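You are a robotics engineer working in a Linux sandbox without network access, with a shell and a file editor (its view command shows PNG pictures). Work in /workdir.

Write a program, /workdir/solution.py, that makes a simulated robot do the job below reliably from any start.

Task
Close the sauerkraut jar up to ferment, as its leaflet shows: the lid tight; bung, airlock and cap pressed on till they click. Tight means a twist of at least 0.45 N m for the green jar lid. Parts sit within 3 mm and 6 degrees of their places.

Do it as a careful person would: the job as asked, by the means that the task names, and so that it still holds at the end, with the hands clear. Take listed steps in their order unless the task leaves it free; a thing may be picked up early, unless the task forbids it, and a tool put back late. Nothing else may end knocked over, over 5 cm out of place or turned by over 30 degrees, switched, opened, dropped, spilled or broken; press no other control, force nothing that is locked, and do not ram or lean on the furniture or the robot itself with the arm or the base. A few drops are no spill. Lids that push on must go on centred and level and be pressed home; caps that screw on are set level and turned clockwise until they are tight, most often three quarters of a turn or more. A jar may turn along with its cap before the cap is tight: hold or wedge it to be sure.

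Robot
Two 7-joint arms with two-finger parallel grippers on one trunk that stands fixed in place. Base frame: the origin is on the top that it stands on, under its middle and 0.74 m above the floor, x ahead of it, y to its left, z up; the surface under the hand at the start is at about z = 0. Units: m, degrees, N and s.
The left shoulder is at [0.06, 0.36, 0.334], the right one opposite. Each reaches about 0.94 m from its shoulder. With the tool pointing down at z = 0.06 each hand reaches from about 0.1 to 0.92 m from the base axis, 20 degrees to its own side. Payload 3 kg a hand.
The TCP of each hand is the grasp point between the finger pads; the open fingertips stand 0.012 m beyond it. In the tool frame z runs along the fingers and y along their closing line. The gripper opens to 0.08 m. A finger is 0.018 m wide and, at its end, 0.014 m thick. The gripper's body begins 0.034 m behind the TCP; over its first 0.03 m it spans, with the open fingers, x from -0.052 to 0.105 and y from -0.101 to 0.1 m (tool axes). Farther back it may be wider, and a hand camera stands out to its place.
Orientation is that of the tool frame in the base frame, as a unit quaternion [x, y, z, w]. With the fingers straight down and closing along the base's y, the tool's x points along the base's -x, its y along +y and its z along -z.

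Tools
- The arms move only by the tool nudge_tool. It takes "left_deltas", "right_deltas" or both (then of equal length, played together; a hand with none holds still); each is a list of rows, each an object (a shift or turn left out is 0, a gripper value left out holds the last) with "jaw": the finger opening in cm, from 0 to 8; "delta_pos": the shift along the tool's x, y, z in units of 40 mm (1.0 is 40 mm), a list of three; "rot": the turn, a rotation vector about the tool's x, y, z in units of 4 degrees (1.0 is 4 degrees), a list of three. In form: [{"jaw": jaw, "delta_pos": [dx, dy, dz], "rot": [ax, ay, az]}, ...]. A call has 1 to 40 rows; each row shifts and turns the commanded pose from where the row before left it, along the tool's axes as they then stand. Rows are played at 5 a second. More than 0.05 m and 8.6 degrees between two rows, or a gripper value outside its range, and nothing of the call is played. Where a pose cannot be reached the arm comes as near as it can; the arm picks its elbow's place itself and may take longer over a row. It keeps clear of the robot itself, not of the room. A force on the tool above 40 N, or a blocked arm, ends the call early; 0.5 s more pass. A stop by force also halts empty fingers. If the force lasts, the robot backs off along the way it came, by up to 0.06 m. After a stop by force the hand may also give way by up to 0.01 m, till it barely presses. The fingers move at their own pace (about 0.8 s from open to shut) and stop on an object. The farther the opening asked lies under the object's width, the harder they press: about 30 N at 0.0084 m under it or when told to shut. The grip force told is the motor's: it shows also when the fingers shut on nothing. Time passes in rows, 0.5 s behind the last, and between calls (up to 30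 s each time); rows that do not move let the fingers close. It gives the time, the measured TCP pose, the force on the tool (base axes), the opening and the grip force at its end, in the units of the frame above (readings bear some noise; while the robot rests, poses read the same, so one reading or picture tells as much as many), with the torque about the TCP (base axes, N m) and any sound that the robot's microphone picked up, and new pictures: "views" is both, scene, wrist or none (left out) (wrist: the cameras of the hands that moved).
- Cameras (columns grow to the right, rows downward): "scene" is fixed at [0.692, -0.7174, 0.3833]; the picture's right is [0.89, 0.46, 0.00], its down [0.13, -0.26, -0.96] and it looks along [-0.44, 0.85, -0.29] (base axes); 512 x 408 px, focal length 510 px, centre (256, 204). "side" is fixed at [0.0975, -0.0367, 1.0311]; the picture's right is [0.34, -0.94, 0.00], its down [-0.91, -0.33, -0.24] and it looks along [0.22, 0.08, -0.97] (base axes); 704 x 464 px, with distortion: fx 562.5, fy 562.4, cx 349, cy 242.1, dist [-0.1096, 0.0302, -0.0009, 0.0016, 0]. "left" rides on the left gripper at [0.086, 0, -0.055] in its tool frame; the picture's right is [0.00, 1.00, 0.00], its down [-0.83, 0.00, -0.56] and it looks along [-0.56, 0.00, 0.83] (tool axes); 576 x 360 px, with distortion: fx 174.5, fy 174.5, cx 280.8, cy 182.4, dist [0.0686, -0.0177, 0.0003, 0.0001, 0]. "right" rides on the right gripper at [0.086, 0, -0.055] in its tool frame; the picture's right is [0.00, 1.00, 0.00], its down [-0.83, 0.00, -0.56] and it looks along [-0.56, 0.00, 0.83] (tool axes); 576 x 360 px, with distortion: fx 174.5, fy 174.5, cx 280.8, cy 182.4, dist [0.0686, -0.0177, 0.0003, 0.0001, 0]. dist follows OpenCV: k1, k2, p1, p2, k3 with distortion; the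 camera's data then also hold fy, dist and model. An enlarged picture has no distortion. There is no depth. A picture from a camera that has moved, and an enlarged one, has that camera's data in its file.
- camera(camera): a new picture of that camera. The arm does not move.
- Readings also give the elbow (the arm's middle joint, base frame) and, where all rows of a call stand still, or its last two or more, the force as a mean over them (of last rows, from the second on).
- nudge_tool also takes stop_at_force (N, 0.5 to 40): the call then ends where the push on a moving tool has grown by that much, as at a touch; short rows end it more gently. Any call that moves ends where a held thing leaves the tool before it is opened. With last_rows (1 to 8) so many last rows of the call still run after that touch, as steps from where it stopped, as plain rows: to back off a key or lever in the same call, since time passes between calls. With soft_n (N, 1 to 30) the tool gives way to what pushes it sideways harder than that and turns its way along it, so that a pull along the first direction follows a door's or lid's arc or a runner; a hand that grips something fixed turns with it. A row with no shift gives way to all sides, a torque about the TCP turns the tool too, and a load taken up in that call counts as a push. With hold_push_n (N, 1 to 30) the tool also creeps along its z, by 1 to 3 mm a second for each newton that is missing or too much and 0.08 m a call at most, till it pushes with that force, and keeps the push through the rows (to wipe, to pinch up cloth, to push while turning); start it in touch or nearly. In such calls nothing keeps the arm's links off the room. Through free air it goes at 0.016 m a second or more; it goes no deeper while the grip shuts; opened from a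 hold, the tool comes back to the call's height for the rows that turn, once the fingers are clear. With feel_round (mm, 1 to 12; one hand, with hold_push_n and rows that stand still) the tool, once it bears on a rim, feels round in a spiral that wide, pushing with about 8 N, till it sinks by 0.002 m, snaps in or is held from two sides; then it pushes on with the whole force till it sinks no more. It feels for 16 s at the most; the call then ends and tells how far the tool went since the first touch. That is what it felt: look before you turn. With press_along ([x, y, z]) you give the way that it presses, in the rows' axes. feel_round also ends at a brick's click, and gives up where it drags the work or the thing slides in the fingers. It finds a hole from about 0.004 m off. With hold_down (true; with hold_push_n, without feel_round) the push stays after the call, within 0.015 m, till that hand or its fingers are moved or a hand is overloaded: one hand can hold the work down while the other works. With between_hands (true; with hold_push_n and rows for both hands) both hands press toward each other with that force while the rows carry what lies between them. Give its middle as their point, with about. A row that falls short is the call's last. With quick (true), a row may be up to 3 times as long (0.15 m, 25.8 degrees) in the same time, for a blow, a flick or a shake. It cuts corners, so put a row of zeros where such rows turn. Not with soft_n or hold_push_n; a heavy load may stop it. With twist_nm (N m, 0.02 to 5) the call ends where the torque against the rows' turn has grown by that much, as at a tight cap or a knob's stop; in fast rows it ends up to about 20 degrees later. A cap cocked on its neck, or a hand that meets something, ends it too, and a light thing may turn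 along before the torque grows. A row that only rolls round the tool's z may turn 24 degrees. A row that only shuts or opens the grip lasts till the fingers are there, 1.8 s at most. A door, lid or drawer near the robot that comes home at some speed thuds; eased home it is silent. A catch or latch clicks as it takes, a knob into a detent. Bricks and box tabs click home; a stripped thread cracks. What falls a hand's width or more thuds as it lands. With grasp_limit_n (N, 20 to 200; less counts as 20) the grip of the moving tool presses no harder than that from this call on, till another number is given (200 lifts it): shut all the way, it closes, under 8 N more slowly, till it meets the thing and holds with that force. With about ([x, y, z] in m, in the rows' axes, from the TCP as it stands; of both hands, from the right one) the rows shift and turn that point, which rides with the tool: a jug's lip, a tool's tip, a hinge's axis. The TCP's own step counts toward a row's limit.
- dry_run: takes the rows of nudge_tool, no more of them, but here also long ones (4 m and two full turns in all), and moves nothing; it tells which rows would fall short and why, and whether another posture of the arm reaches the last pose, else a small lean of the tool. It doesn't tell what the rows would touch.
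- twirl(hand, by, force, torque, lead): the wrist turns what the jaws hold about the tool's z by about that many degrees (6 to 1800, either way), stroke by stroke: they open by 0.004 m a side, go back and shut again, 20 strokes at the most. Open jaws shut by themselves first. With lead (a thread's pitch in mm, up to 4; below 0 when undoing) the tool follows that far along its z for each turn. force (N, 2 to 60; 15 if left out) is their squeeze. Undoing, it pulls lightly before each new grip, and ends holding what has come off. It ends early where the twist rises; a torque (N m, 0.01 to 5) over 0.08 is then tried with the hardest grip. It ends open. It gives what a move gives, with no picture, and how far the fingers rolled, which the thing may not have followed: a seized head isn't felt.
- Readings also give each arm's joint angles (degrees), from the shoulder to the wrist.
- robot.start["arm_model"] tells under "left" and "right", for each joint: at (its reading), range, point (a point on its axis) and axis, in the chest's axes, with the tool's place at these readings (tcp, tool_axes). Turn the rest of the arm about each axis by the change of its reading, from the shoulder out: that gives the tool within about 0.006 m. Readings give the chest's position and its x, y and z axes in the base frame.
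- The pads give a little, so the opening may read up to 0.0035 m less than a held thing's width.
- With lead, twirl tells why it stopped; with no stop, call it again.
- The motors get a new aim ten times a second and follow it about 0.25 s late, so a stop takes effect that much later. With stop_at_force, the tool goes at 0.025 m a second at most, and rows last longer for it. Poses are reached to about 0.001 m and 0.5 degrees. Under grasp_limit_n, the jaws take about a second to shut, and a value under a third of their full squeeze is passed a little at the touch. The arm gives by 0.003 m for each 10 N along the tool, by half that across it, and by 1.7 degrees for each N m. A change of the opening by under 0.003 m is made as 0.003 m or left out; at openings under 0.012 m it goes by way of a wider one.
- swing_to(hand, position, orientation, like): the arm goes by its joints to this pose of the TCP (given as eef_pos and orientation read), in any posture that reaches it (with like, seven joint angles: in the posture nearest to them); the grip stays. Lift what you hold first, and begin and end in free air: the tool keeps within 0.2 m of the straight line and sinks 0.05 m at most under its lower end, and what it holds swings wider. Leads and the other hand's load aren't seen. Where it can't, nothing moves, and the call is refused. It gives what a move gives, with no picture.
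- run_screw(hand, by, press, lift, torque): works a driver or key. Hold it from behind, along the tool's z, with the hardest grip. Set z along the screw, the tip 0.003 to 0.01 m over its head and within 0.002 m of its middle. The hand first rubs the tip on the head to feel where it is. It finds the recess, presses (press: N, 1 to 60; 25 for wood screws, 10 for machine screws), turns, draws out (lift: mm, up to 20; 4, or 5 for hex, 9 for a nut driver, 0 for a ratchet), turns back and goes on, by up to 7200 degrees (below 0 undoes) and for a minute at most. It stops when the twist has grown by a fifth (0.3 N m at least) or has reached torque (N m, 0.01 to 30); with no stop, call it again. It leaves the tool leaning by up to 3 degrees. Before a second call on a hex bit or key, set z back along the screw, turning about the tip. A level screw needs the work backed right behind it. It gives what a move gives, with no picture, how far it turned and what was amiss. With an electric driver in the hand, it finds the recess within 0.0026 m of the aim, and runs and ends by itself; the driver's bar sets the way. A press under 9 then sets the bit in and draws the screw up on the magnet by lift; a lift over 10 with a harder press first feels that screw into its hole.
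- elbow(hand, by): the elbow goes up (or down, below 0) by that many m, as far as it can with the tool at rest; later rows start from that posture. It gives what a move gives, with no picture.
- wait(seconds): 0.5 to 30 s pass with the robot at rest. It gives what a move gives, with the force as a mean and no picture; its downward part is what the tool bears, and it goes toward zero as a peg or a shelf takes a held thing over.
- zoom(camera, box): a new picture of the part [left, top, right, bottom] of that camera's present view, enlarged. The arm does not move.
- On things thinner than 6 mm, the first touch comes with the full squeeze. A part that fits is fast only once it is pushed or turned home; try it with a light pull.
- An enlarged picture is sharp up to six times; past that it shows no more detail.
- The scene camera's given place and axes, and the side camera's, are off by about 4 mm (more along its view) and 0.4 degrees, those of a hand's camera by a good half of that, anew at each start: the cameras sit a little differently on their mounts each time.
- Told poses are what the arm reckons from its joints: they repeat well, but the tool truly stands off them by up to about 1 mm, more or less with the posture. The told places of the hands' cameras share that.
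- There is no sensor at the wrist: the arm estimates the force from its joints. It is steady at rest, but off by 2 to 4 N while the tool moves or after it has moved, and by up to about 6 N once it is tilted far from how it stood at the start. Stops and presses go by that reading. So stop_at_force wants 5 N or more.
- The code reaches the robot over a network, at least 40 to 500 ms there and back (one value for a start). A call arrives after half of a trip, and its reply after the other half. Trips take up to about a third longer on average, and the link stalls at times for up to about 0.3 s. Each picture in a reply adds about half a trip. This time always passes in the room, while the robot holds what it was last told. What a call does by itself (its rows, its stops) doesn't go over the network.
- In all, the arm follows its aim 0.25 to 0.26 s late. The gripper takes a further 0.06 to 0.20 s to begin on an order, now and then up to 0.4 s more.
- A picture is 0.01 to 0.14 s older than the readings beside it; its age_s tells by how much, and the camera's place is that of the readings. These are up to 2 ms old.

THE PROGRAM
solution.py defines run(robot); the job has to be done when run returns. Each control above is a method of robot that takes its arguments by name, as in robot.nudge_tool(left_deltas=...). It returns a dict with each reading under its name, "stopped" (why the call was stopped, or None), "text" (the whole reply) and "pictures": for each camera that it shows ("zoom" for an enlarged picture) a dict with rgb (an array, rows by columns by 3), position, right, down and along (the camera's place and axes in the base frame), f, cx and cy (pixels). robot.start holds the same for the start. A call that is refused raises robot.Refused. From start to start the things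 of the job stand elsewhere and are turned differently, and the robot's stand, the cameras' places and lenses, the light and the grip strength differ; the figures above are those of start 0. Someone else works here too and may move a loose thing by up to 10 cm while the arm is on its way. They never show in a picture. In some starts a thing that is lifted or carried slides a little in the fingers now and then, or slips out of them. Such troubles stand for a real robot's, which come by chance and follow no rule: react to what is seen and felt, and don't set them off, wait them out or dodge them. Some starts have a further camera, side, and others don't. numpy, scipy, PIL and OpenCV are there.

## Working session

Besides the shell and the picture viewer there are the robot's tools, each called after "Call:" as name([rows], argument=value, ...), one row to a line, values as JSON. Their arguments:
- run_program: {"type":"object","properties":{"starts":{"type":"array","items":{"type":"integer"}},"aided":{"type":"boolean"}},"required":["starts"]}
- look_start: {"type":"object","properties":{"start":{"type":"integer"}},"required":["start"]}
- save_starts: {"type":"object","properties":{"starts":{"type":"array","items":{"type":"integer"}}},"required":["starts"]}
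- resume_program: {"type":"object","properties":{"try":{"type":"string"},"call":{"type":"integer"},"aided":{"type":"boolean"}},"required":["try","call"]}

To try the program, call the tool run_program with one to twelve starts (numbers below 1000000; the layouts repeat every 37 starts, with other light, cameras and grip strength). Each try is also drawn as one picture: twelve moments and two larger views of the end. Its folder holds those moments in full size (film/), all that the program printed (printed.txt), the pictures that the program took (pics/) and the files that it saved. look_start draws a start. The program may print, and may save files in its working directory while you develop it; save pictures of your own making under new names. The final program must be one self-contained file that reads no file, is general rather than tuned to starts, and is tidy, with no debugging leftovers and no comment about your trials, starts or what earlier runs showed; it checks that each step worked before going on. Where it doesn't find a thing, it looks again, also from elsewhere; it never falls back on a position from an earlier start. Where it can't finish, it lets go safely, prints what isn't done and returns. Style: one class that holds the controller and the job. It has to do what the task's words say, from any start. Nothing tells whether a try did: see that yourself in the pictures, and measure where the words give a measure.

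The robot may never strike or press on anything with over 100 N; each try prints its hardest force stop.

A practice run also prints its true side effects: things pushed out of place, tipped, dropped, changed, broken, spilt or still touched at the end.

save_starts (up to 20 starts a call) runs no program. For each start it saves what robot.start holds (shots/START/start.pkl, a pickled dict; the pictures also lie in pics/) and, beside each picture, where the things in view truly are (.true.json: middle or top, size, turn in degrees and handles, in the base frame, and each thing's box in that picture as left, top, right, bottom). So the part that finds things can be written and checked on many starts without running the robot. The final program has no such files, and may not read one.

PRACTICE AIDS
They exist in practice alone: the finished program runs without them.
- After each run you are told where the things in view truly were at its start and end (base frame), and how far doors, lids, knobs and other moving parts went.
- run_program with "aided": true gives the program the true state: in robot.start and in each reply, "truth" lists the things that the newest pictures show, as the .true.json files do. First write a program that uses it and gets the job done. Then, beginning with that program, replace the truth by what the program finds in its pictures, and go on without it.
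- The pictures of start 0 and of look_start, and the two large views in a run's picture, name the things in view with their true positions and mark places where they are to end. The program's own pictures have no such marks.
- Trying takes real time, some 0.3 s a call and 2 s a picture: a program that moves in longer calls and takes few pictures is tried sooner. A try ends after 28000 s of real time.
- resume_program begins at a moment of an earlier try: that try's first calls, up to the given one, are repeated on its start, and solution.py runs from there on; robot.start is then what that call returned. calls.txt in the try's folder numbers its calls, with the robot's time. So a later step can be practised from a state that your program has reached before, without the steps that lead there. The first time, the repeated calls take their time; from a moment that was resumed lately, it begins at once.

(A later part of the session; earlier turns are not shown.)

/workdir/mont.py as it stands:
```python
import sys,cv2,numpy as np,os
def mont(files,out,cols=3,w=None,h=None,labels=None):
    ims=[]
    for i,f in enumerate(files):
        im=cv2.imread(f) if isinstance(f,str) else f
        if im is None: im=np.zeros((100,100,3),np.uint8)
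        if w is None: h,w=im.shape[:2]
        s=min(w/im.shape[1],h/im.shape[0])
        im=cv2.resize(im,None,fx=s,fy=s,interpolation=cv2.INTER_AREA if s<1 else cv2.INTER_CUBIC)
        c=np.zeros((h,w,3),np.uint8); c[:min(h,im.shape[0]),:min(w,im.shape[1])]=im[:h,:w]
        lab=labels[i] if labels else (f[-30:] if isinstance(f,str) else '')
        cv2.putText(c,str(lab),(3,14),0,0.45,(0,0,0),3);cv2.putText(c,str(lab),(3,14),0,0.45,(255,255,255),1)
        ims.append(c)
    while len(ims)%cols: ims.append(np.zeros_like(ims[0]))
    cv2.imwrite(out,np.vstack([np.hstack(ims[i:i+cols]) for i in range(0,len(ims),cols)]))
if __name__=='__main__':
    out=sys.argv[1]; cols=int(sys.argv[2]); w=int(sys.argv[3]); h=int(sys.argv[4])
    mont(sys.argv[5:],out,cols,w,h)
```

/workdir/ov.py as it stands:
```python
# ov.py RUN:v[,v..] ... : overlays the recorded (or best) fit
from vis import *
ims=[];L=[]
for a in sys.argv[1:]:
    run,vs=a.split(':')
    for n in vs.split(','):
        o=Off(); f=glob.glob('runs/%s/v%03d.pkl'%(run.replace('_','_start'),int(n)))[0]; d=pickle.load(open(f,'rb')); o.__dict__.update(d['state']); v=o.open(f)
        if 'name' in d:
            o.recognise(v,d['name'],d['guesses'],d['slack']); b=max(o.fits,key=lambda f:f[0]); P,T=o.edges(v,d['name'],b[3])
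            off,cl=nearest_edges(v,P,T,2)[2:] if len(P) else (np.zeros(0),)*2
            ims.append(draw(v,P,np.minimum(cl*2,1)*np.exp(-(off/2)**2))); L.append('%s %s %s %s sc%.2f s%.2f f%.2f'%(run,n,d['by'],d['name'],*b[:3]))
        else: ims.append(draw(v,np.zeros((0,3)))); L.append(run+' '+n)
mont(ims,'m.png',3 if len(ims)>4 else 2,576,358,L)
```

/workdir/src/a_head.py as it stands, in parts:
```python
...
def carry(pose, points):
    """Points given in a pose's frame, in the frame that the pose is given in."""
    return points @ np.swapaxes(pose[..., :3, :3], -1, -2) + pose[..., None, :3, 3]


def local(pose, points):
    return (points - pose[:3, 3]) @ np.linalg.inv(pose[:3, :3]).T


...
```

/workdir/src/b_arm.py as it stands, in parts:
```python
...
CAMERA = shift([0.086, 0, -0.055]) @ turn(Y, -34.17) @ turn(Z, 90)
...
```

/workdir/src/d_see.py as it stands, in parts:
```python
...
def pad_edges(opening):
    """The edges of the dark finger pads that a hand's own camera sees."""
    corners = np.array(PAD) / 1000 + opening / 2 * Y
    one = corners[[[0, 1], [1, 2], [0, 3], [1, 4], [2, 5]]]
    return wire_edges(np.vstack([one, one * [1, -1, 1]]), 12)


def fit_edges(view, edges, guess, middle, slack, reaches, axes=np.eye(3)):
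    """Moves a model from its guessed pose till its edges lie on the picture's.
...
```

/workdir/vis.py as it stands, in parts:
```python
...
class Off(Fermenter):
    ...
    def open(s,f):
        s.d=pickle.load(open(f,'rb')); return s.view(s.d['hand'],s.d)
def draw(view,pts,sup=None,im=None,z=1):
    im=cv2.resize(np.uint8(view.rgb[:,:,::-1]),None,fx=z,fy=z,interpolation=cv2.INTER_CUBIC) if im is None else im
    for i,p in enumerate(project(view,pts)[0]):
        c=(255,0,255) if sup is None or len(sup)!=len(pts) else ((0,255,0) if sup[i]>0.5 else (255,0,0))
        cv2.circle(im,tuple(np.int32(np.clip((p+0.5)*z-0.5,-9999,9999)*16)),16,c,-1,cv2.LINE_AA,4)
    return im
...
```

View /workdir/runs/026_start5/film.png

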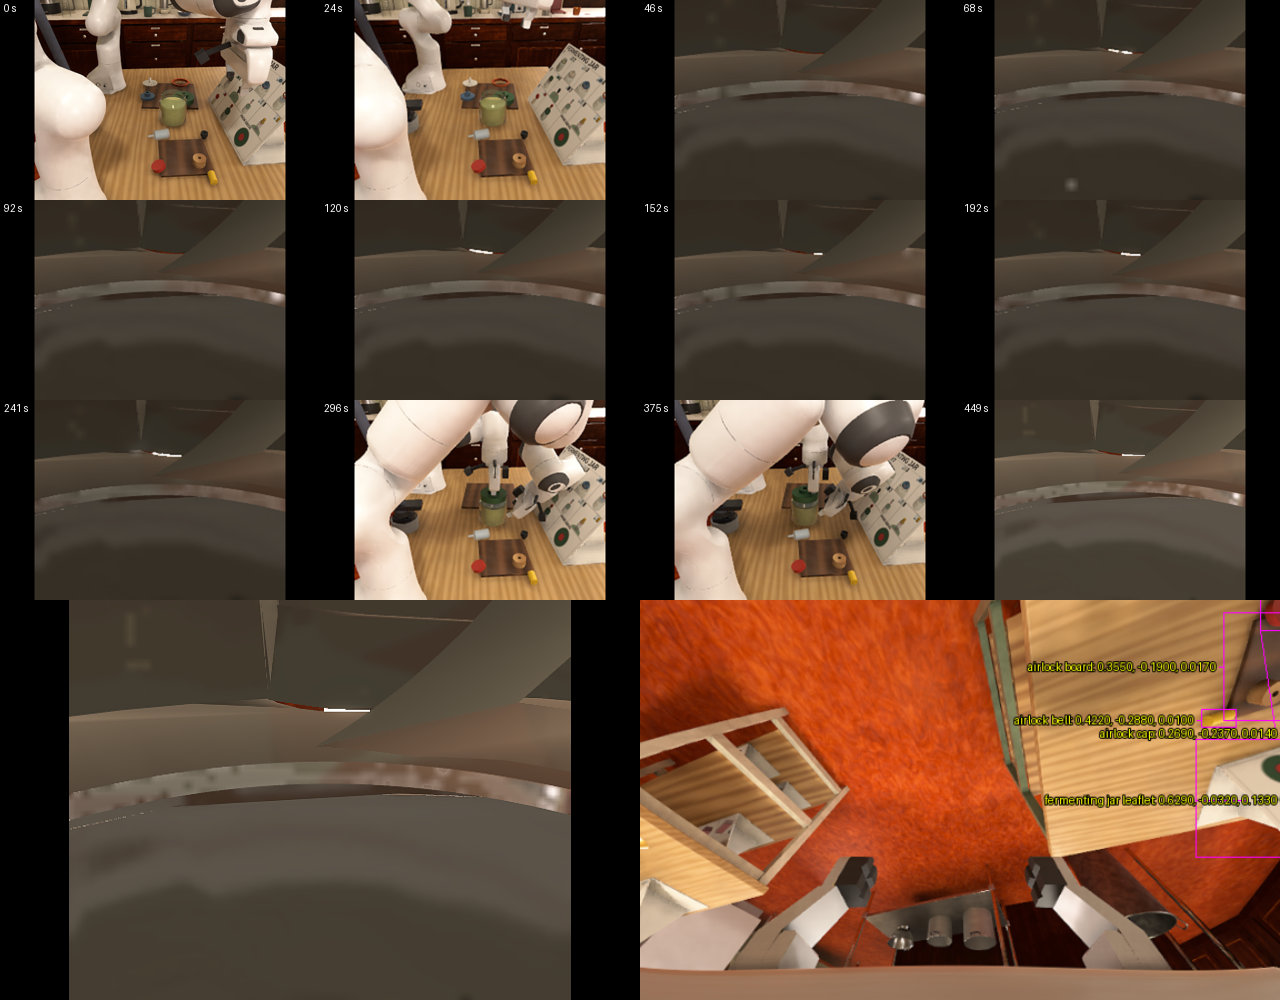

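```bash
cd /workdir; grep -E 'seal|NO sc' runs/026_start6/log.txt | cut -c1-160; ./lg 026_start0 | tail -12; ./lg 026_start3 | sed -n '/add bung/,/add body/p' | cut -c1-170; python ov.py 026_0:28,29
```

```text
[10 9] v5 search guard NO sc 0.08 sup 0.45 fill 0.03 at [ 387.9 -230.1   19.1] tilt 143.9 err [ 130.9 -536.1   -7.9] 0 0.4s
[11 9] v6 search guard NO sc -0.28 sup 0.43 fill -0.55 at [ 529.9 -152.1   21.4] tilt 139.6 err [ 272.9 -458.1   -5.6] 0 0.4s
[12 9] v7 search guard NO sc -0.35 sup 0.31 fill -0.39 at [535.9 -54.4  21.2] tilt 143.1 err [ 278.9 -360.4   -5.8] 0 0.4s
[13 9] v8 search guard NO sc -0.32 sup 0.28 fill -0.36 at [525.1  86.2  20.1] tilt 140.9 err [ 268.1 -219.8   -6.9] 0 0.4s
[14 9] v9 search weight NO sc 0.35 sup 0.42 fill 0.65 at [ 387.2 -232.5   40.4] tilt 86.0 err [ 153.2 -415.5   19.4] 13 0.6s
[15 9] v10 search weight NO sc -0.31 sup 0.42 fill -0.86 at [ 555.8 -184.1   37.5] tilt 91.9 err [ 321.8 -367.1   16.5] 13 0.6s
[20 9] v15 search large board NO sc -0.36 sup 0.45 fill -0.41 at [401.9 -85.1   0.2] tilt 0.0 err [  31.9 -310.1    0.2] 0 0.1s
[21 9] v16 search large board NO sc -0.38 sup 0.33 fill -0.27 at [ 345.5 -240.6   -0. ] tilt 0.0 err [ -24.5 -465.6   -0. ] 0 0.1s
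[22 9] v17 search large board NO sc 0.11 sup 0.36 fill 0.20 at [392.4 200.9   0.1] tilt 0.0 err [ 22.4 -24.1   0.1] 0 0.1s
<run_path>.Fermenter.Trouble: not found: seal
[57 78] FINAL guard [-65 314  27] t0 weight [-88 191  21] t13 seal [ 68 369  13] t10 lid [108 173  28] t0 bung [ 118 -130   22] t0 body [  70 -222   27] t90 bel
    ~~~~~~~~~~~^^^^^^
  File "solution.py", line 1085, in set_on
    self.check_load()
    ~~~~~~~~~~~~~~~^^
  File "solution.py", line 1296, in check_load
    old=s.load.pose; Fermenter.check_load(s); m=SHAPES[s.load.name].middle[None]
                     ~~~~~~~~~~~~~~~~~~~~^^^
  File "solution.py", line 1067, in check_load
    raise self.Trouble(f'the {name} does not sit right in the fingers')
<run_path>.Fermenter.Trouble: the weight does not sit right in the fingers

[70 92] FINAL guard [ 1 -1 98] t0 weight [  0   0 150] t1 seal [180 346  12] t9 lid [109 193  28] t0 bung [  84 -153   22] t0 body [  92 -293   24] t101 bell [ 27 -91  10] t89 cap [   0 -283   14] t21
[161 246] === add bung
[167 257] v41 inspect bung OK sc 1.83 sup 0.87 fill 0.78 at [ 291.6 -214.8   21.7] tilt 0.3 err [-0.4  0.2 -0.3] 0 1.0s
[167 257] take bung right tcp [ 0. -0. 26.] tilt 30 open 0.0378 [  40.8   -1.   -11.   158.5    5.3   52.6 -176. ]
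[170 263] v42 take bung OK sc 1.62 sup 0.84 fill 0.62 at [ 291.5 -215.1   21.9] tilt 0.3 err [-0.5 -0.1 -0.1] 0 0.1s
[174 270] * closed at 0.0216 3.7
[175 270] !! MOVED bung [0.292, -0.215, 0.022] 0 -> [0.29, -0.209, 0.022] 0
[175 271] * TROUBLE the fingers did not close on the bung
[178 275] === add bung
[181 278] v43 inspect bung OK sc 1.72 sup 0.87 fill 0.71 at [ 289.2 -208.6   21.8] tilt 0.4 err [-0.8  0.4 -0.2] 0 0.9s
[181 278] take bung right tcp [ 0. -0. 26.] tilt 30 open 0.0378 [  34.6   -1.2    2.6  158.7   -9.6   52.1 -188. ]
[184 283] v44 take bung OK sc 1.45 sup 0.86 fill 0.41 at [ 289.5 -209.    21.8] tilt 0.5 err [-0.5  0.  -0.2] 0 0.1s
[188 291] * closed at 0.0223 4.2
[189 292] * TROUBLE the fingers did not close on the bung
[192 295] === add bung
[195 298] v45 inspect bung OK sc 1.77 sup 0.87 fill 0.70 at [ 289.  -208.6   21.9] tilt 0.4 err [-1.   0.4 -0.1] 0 1.0s
[195 298] take bung right tcp [ 0.  0. 25.] tilt 15 open 0.0378 [  35.8   -8.7   -3.1  168.4    2.    35.6 -176. ]
[198 303] v46 take bung OK sc 1.64 sup 0.85 fill 0.63 at [ 289.2 -208.7   21.8] tilt 0.4 err [-0.8  0.3 -0.2] 0 0.1s
[202 311] * closed at 0.0211 5.3
[203 312]     right {} stopped in row 1  hand): the held thing left the tool; the comma F [-1.9  0.6 -3.3] T [-0.1, -0.21, -0.02] at [ 288.8 -208.1   37.5]
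[203 312] held 0.0204 0.4
[207 316] v47 check_load bung OK sc 1.15 sup 0.66 fill 0.84 at [411.  -10.1 180.8] tilt 0.2 err [ 1.  -0.1  0.8] 0 0.1s
[207 316]   in hand moved [2.2 0.4 1.7] [-0.  -0.1  0. ]
[208 316] v48 check_host lid OK sc 1.63 sup 0.87 fill 0.79 at [408.6 -10.9 123.8] tilt 0.1 err [-0.4  0.1 -0.2] 0 0.1s
[211 320]     right {'stop_at_force': 6} stopped in row 4  F F [-0.7  1.3 -2. ] T [-0.12, -0.13, -0.05] at [406.1 -10.7 170.6]
[211 320] * set on 14.1
[216 330]     right {'stop_at_force': 6} stopped in row 15  F F [-1.8  1.3  0.5] T [-0.14, -0.14, -0.08] at [408.1 -10.1 179.3]
[217 332]     right {'hold_push_n': 10}  F [-2.7  2.1  3.3] T [-0.05, -0.02, -0.02] at [408.2 -10.4 175.5]
[217 332] * press 10: 9.2
[218 334]     right {'hold_push_n': 16}  F [-8.5  3.  14. ] T [-0.04, 0.0, -0.04] at [407.3  -9.  171.3]
[218 334] * press 16: 5.0
[219 335]     right {'hold_push_n': 22}  ['heard: snap'] F [-12.6   2.5  19.6] T [-0.24, 0.03, -0.03] at [406.4  -8.5 166.6]
[219 335] * press 22: 0.3
[221 338] === add body
```

View /workdir/m.png

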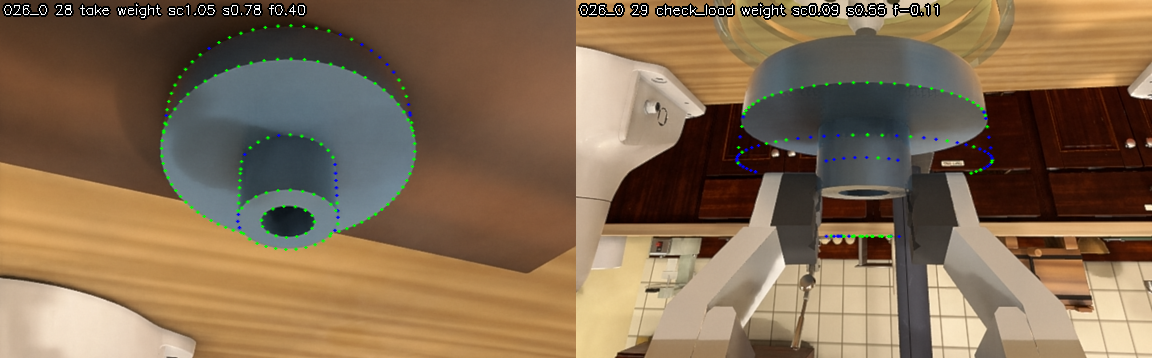

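```bash
cd /workdir; cut -c1-150 runs/026_start6/log.txt | sed -n 1,30p | grep -v ' NO '; python - <<'E'
import pickle,glob
L=[]
for f in sorted(glob.glob('runs/026_start6/v*.pkl')):
    d=pickle.load(open(f,'rb'))
    if 'name' not in d: L.append((int(f[-7:-4]),d['hand']))
print(L, d['state']['wood'])
import os; os.system('python ov.py 026_6:'+','.join(str(n) for n,_ in L[:9]))
E
```

```text
[7 9] v2 search leaflet OK sc 0.96 sup 0.99 fill 0.72 at [619.8  15.2   0.4] tilt 0.1 err [-3.2  1.2  0.4] 0 0.0s
[8 9] v3 search jar OK sc 1.81 sup 0.77 fill 0.71 at [319.4  -6.6  58.8] tilt 0.1 err [-2.6  1.4 -0.2] 0 0.1s
[9 9] v4 search lid OK sc 1.71 sup 0.93 fill 0.67 at [426.1 165.9  28.2] tilt 0.5 err [-3.9  0.9  0.2] 0 0.7s
[16 9] v11 search cap OK sc 1.63 sup 0.97 fill 0.86 at [ 305.  -233.2   14.9] tilt 26.2 err [-2.   0.8 -0.1] 26 0.5s
[17 9] v12 search bell OK sc 1.40 sup 0.97 fill 0.74 at [ 375.9 -116.5   27.7] tilt 0.1 err [-2.1  0.5  0.7] 0 0.4s
[18 9] v13 search bung OK sc 1.48 sup 0.82 fill 0.61 at [ 438.2 -136.4   18.5] tilt 0.7 err [-1.8  1.6 -3.5] 0 0.7s
[19 9] v14 search body OK sc 1.85 sup 0.83 fill 0.85 at [ 390.2 -229.1   27.1] tilt 90.3 err [-1.8  0.9  0.1] 90 0.7s
[23 9] v18 search small board OK sc 0.79 sup 0.73 fill 0.35 at [ 381.2 -192.5   -1.4] tilt 0.1 err [-2.8  0.5 -1.4] 0 0.1s
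[24 9] v19 search stand OK sc 0.87 sup 0.88 fill 0.15 at [ 428.2 -224.7   21.1] tilt 0.0 0.1s
[35 44] v22 search guard OK sc 1.28 sup 0.71 fill 0.79 at [254.4 306.   27.4] tilt 0.2 err [-2.6 -0.   0.4] 0 0.4s
[36 44] v23 search weight OK sc 1.57 sup 0.85 fill 0.70 at [231.5 183.5  21.5] tilt 12.0 err [-2.5  0.5  0.5] 13 0.8s
[37 44] v24 search large board OK sc 0.76 sup 0.76 fill 0.27 at [366.5 224.2  -0.1] tilt 0.1 err [-3.5 -0.8 -0.1] 0 0.1s
[56 78] Traceback (most recent call last):
  File "solution.py", line 1302, in run
    try: MAIN(s)
         ~~~~^^^
  File "solution.py", line 1310, in MAIN
    def MAIN(s): s.run()
                 ~~~~~^^
  File "solution.py", line 1226, in run
    self.survey()
[(0, 'right'), (1, 'right'), (20, 'left'), (21, 'right'), (25, 'right'), (26, 'left'), (27, 'right'), (28, 'left'), (29, 'left'), (30, 'left')] {'right': array([198.46875, 147.02734,  84.07031], dtype=float32)}
```

View /workdir/m.png

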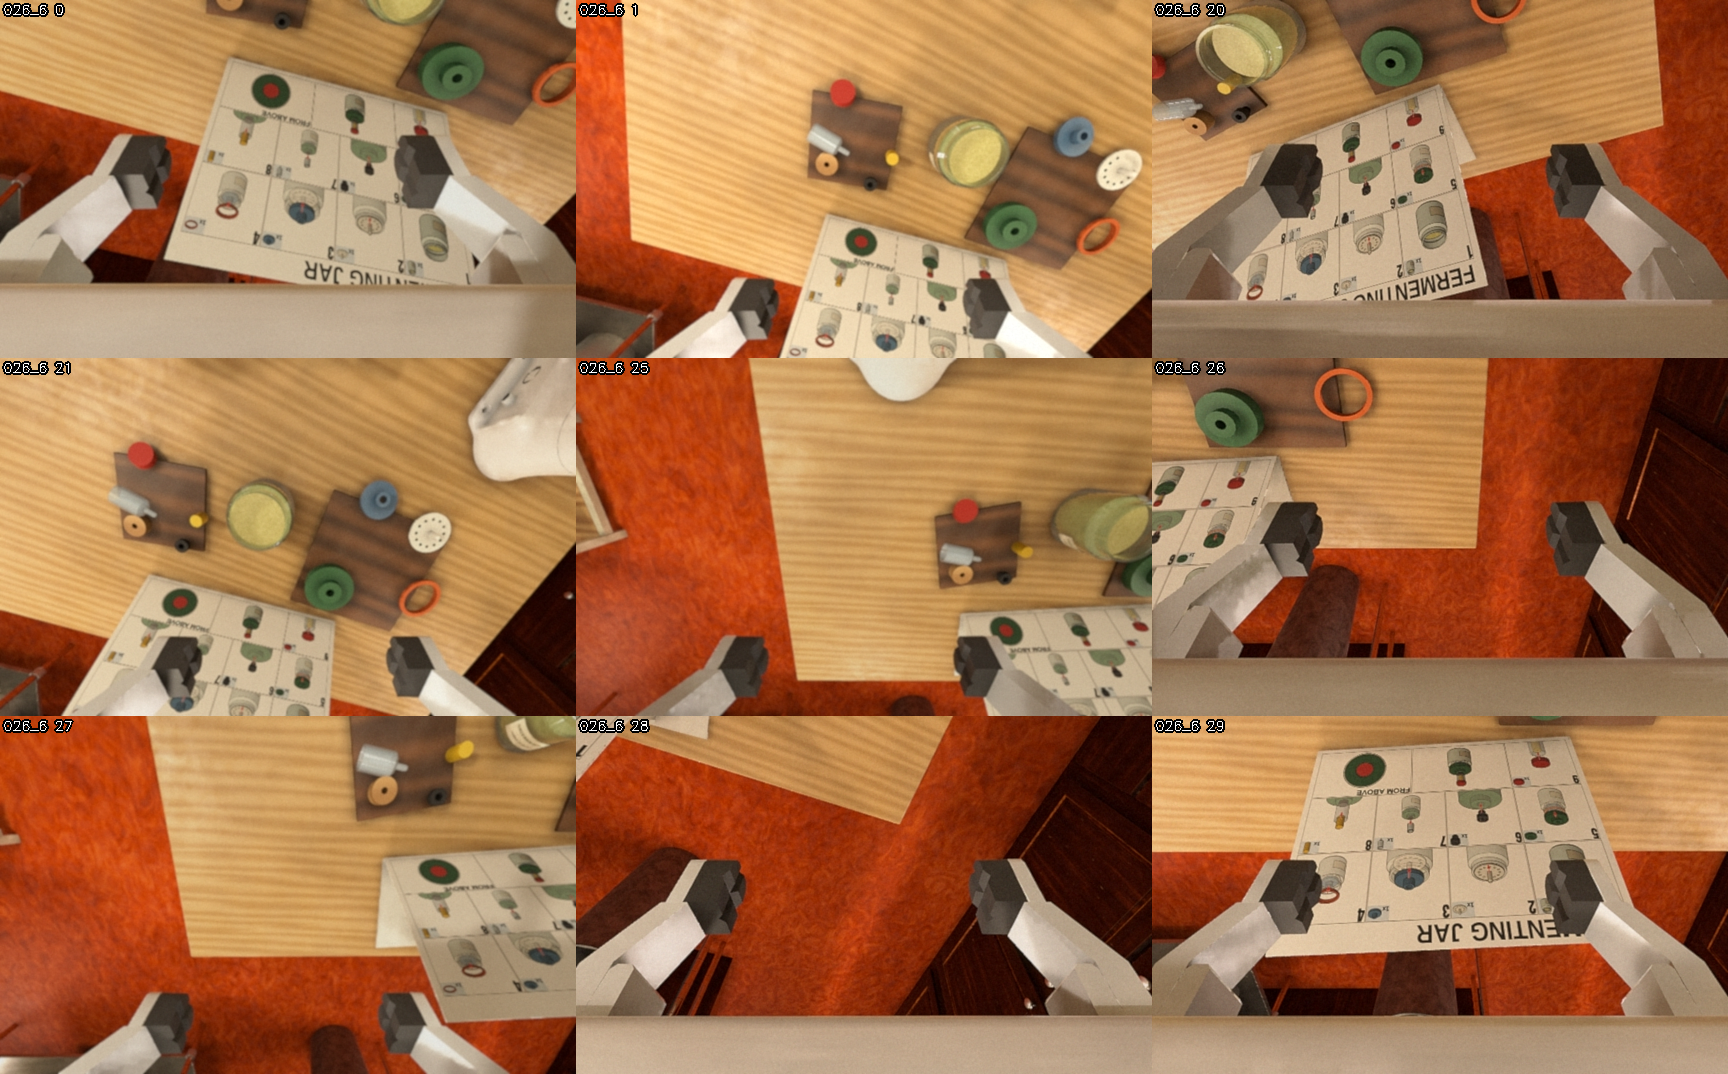

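```bash
cd /workdir; cat > t18.py <<'E'
from vis import *
ims=[];L=[]
for f in sorted(glob.glob('runs/02[6-9]_*/v*.pkl')+glob.glob('runs/01[456]_*/v*.pkl')):
    d=pickle.load(open(f,'rb'))
    if 'name' in d or 'state' not in d or d['hand'] in d['state']['wood'] or not np.allclose(d['state']['camera'][d['hand']],CAMERA): continue
    o=Off(); v=o.open(f); T=d['tool']; P,D=pad_edges(d['opening'])
    p,sup=fit_edges(v,lambda p:(carry(p,P),D@p[:3,:3].T),T,np.zeros(3),[.005]*3+[.01]*3,(24,12,6,3))
    print(f,d['hand'],'%.2f'%sup.mean(),local(T,p[:3,3])*1000,d['f'],d['opening'],sup.reshape(10,-1).mean(1))
    if 'start6' in f: ims.append(draw(v,carry(p,P),sup)); L.append(f)
mont(ims[:4],'m.png',2,864,538,L)
E
python t18.py
```

```text
runs/015_start15/v000.pkl right 0.87 [0.81 0.3  1.59] 308.7 0.0799 [0.93 0.85 0.99 0.96 0.82 0.83 0.72 0.89 0.66 0.99]
runs/015_start15/v012.pkl left 0.92 [ 0.64 -1.9   1.89] 308.7 0.0799 [0.89 0.93 0.97 0.96 0.91 0.88 0.93 0.99 0.8  0.92]
runs/015_start3/v000.pkl right 0.86 [ 4.36  1.74 -3.  ] 308.7 0.0799 [0.9  0.8  0.87 0.96 0.89 0.88 0.76 0.96 0.75 0.83]
runs/015_start3/v016.pkl left 0.90 [ 1.23 -1.62  1.42] 308.7 0.0799 [0.79 0.87 0.99 0.98 0.93 0.91 0.89 0.94 0.94 0.77]
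runs/016_start15/v000.pkl right 0.85 [0.79 0.3  1.63] 308.7 0.0799 [0.89 0.87 0.66 0.94 0.98 0.8  0.75 0.9  0.67 0.99]
runs/016_start15/v018.pkl left 0.95 [ 0.7  -1.86  1.85] 310.3 0.0799 [0.93 0.88 0.99 0.95 1.   0.9  0.89 0.99 0.99 0.97]
runs/016_start3/v000.pkl right 0.91 [ 4.39  1.73 -2.97] 308.7 0.0799 [0.91 0.83 0.98 0.98 0.94 0.85 0.79 0.99 0.85 0.98]
runs/016_start3/v017.pkl left 0.94 [ 1.25 -1.61  1.42] 308.7 0.0799 [0.9  0.86 1.   0.95 0.97 0.9  0.91 0.94 0.94 0.99]
runs/026_start0/v000.pkl right 0.87 [ 1.73 -0.72 -1.12] 308.7 0.08 [0.9  0.91 0.99 0.89 0.85 0.85 0.77 0.89 0.81 0.87]
runs/026_start0/v016.pkl left 0.93 [ 1.74  0.75 -2.5 ] 308.7 0.08 [0.94 0.88 0.92 0.89 0.97 0.9  0.88 0.98 0.98 0.96]
runs/026_start1/v000.pkl right 0.89 [ 1.67  0.13 -1.13] 308.7 0.08 [0.86 0.85 0.88 0.99 0.96 0.89 0.87 0.92 0.86 0.78]
runs/026_start1/v014.pkl left 0.93 [ 0.36 -1.2  -1.37] 308.7 0.08 [0.9  0.87 0.93 0.98 0.97 0.93 0.9  1.   0.86 0.98]
runs/026_start3/v000.pkl right 0.91 [ 4.38  1.75 -2.96] 308.7 0.0799 [0.89 0.83 0.96 0.98 0.94 0.85 0.81 0.99 0.92 0.98]
runs/026_start3/v018.pkl left 0.94 [ 1.26 -1.6   1.41] 308.7 0.0799 [0.91 0.86 1.   0.95 0.97 0.91 0.89 0.93 0.94 0.99]
runs/026_start4/v000.pkl right 0.89 [ 0.55 -0.5   1.71] 308.7 0.08 [0.9  0.89 0.99 0.96 0.74 0.82 0.81 0.99 0.76 0.99]
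runs/026_start4/v019.pkl left 0.84 [ 3.76  1.64 -1.26] 308.7 0.08 [0.92 0.9  0.86 0.79 0.95 0.77 0.76 0.85 0.84 0.74]
runs/026_start5/v000.pkl right 0.89 [ 1.28 -0.68  0.95] 308.7 0.08 [0.89 0.87 0.99 0.92 0.89 0.85 0.85 0.95 0.79 0.91]
runs/026_start5/v018.pkl left 0.94 [ 2.82 -0.9  -1.57] 308.7 0.08 [0.92 0.85 0.98 0.97 0.99 0.91 0.87 0.99 0.95 0.99]
runs/026_start6/v000.pkl right 0.88 [-0.13 -1.61  5.41] 308.7 0.0799 [0.88 0.85 0.9  0.98 0.98 0.81 0.83 0.83 0.83 0.94]
runs/026_start6/v020.pkl left 0.58 [1.64 0.24 0.69] 308.7 0.0799 [0.92 0.24 0.79 0.44 0.09 0.79 0.8  0.66 0.97 0.06]
runs/026_start6/v026.pkl left 0.63 [1.73 0.15 0.7 ] 308.7 0.0799 [0.88 0.23 0.87 0.52 0.24 0.89 0.87 0.57 0.72 0.51]
runs/026_start6/v028.pkl left 0.59 [1.74 0.3  0.68] 308.7 0.0799 [0.94 0.21 0.9  0.37 0.16 0.78 0.9  0.67 0.65 0.34]
runs/026_start6/v029.pkl left 0.90 [-2.21 -2.44  3.52] 308.7 0.0799 [0.95 0.92 0.9  0.97 0.55 0.91 0.91 0.98 0.94 0.99]
```

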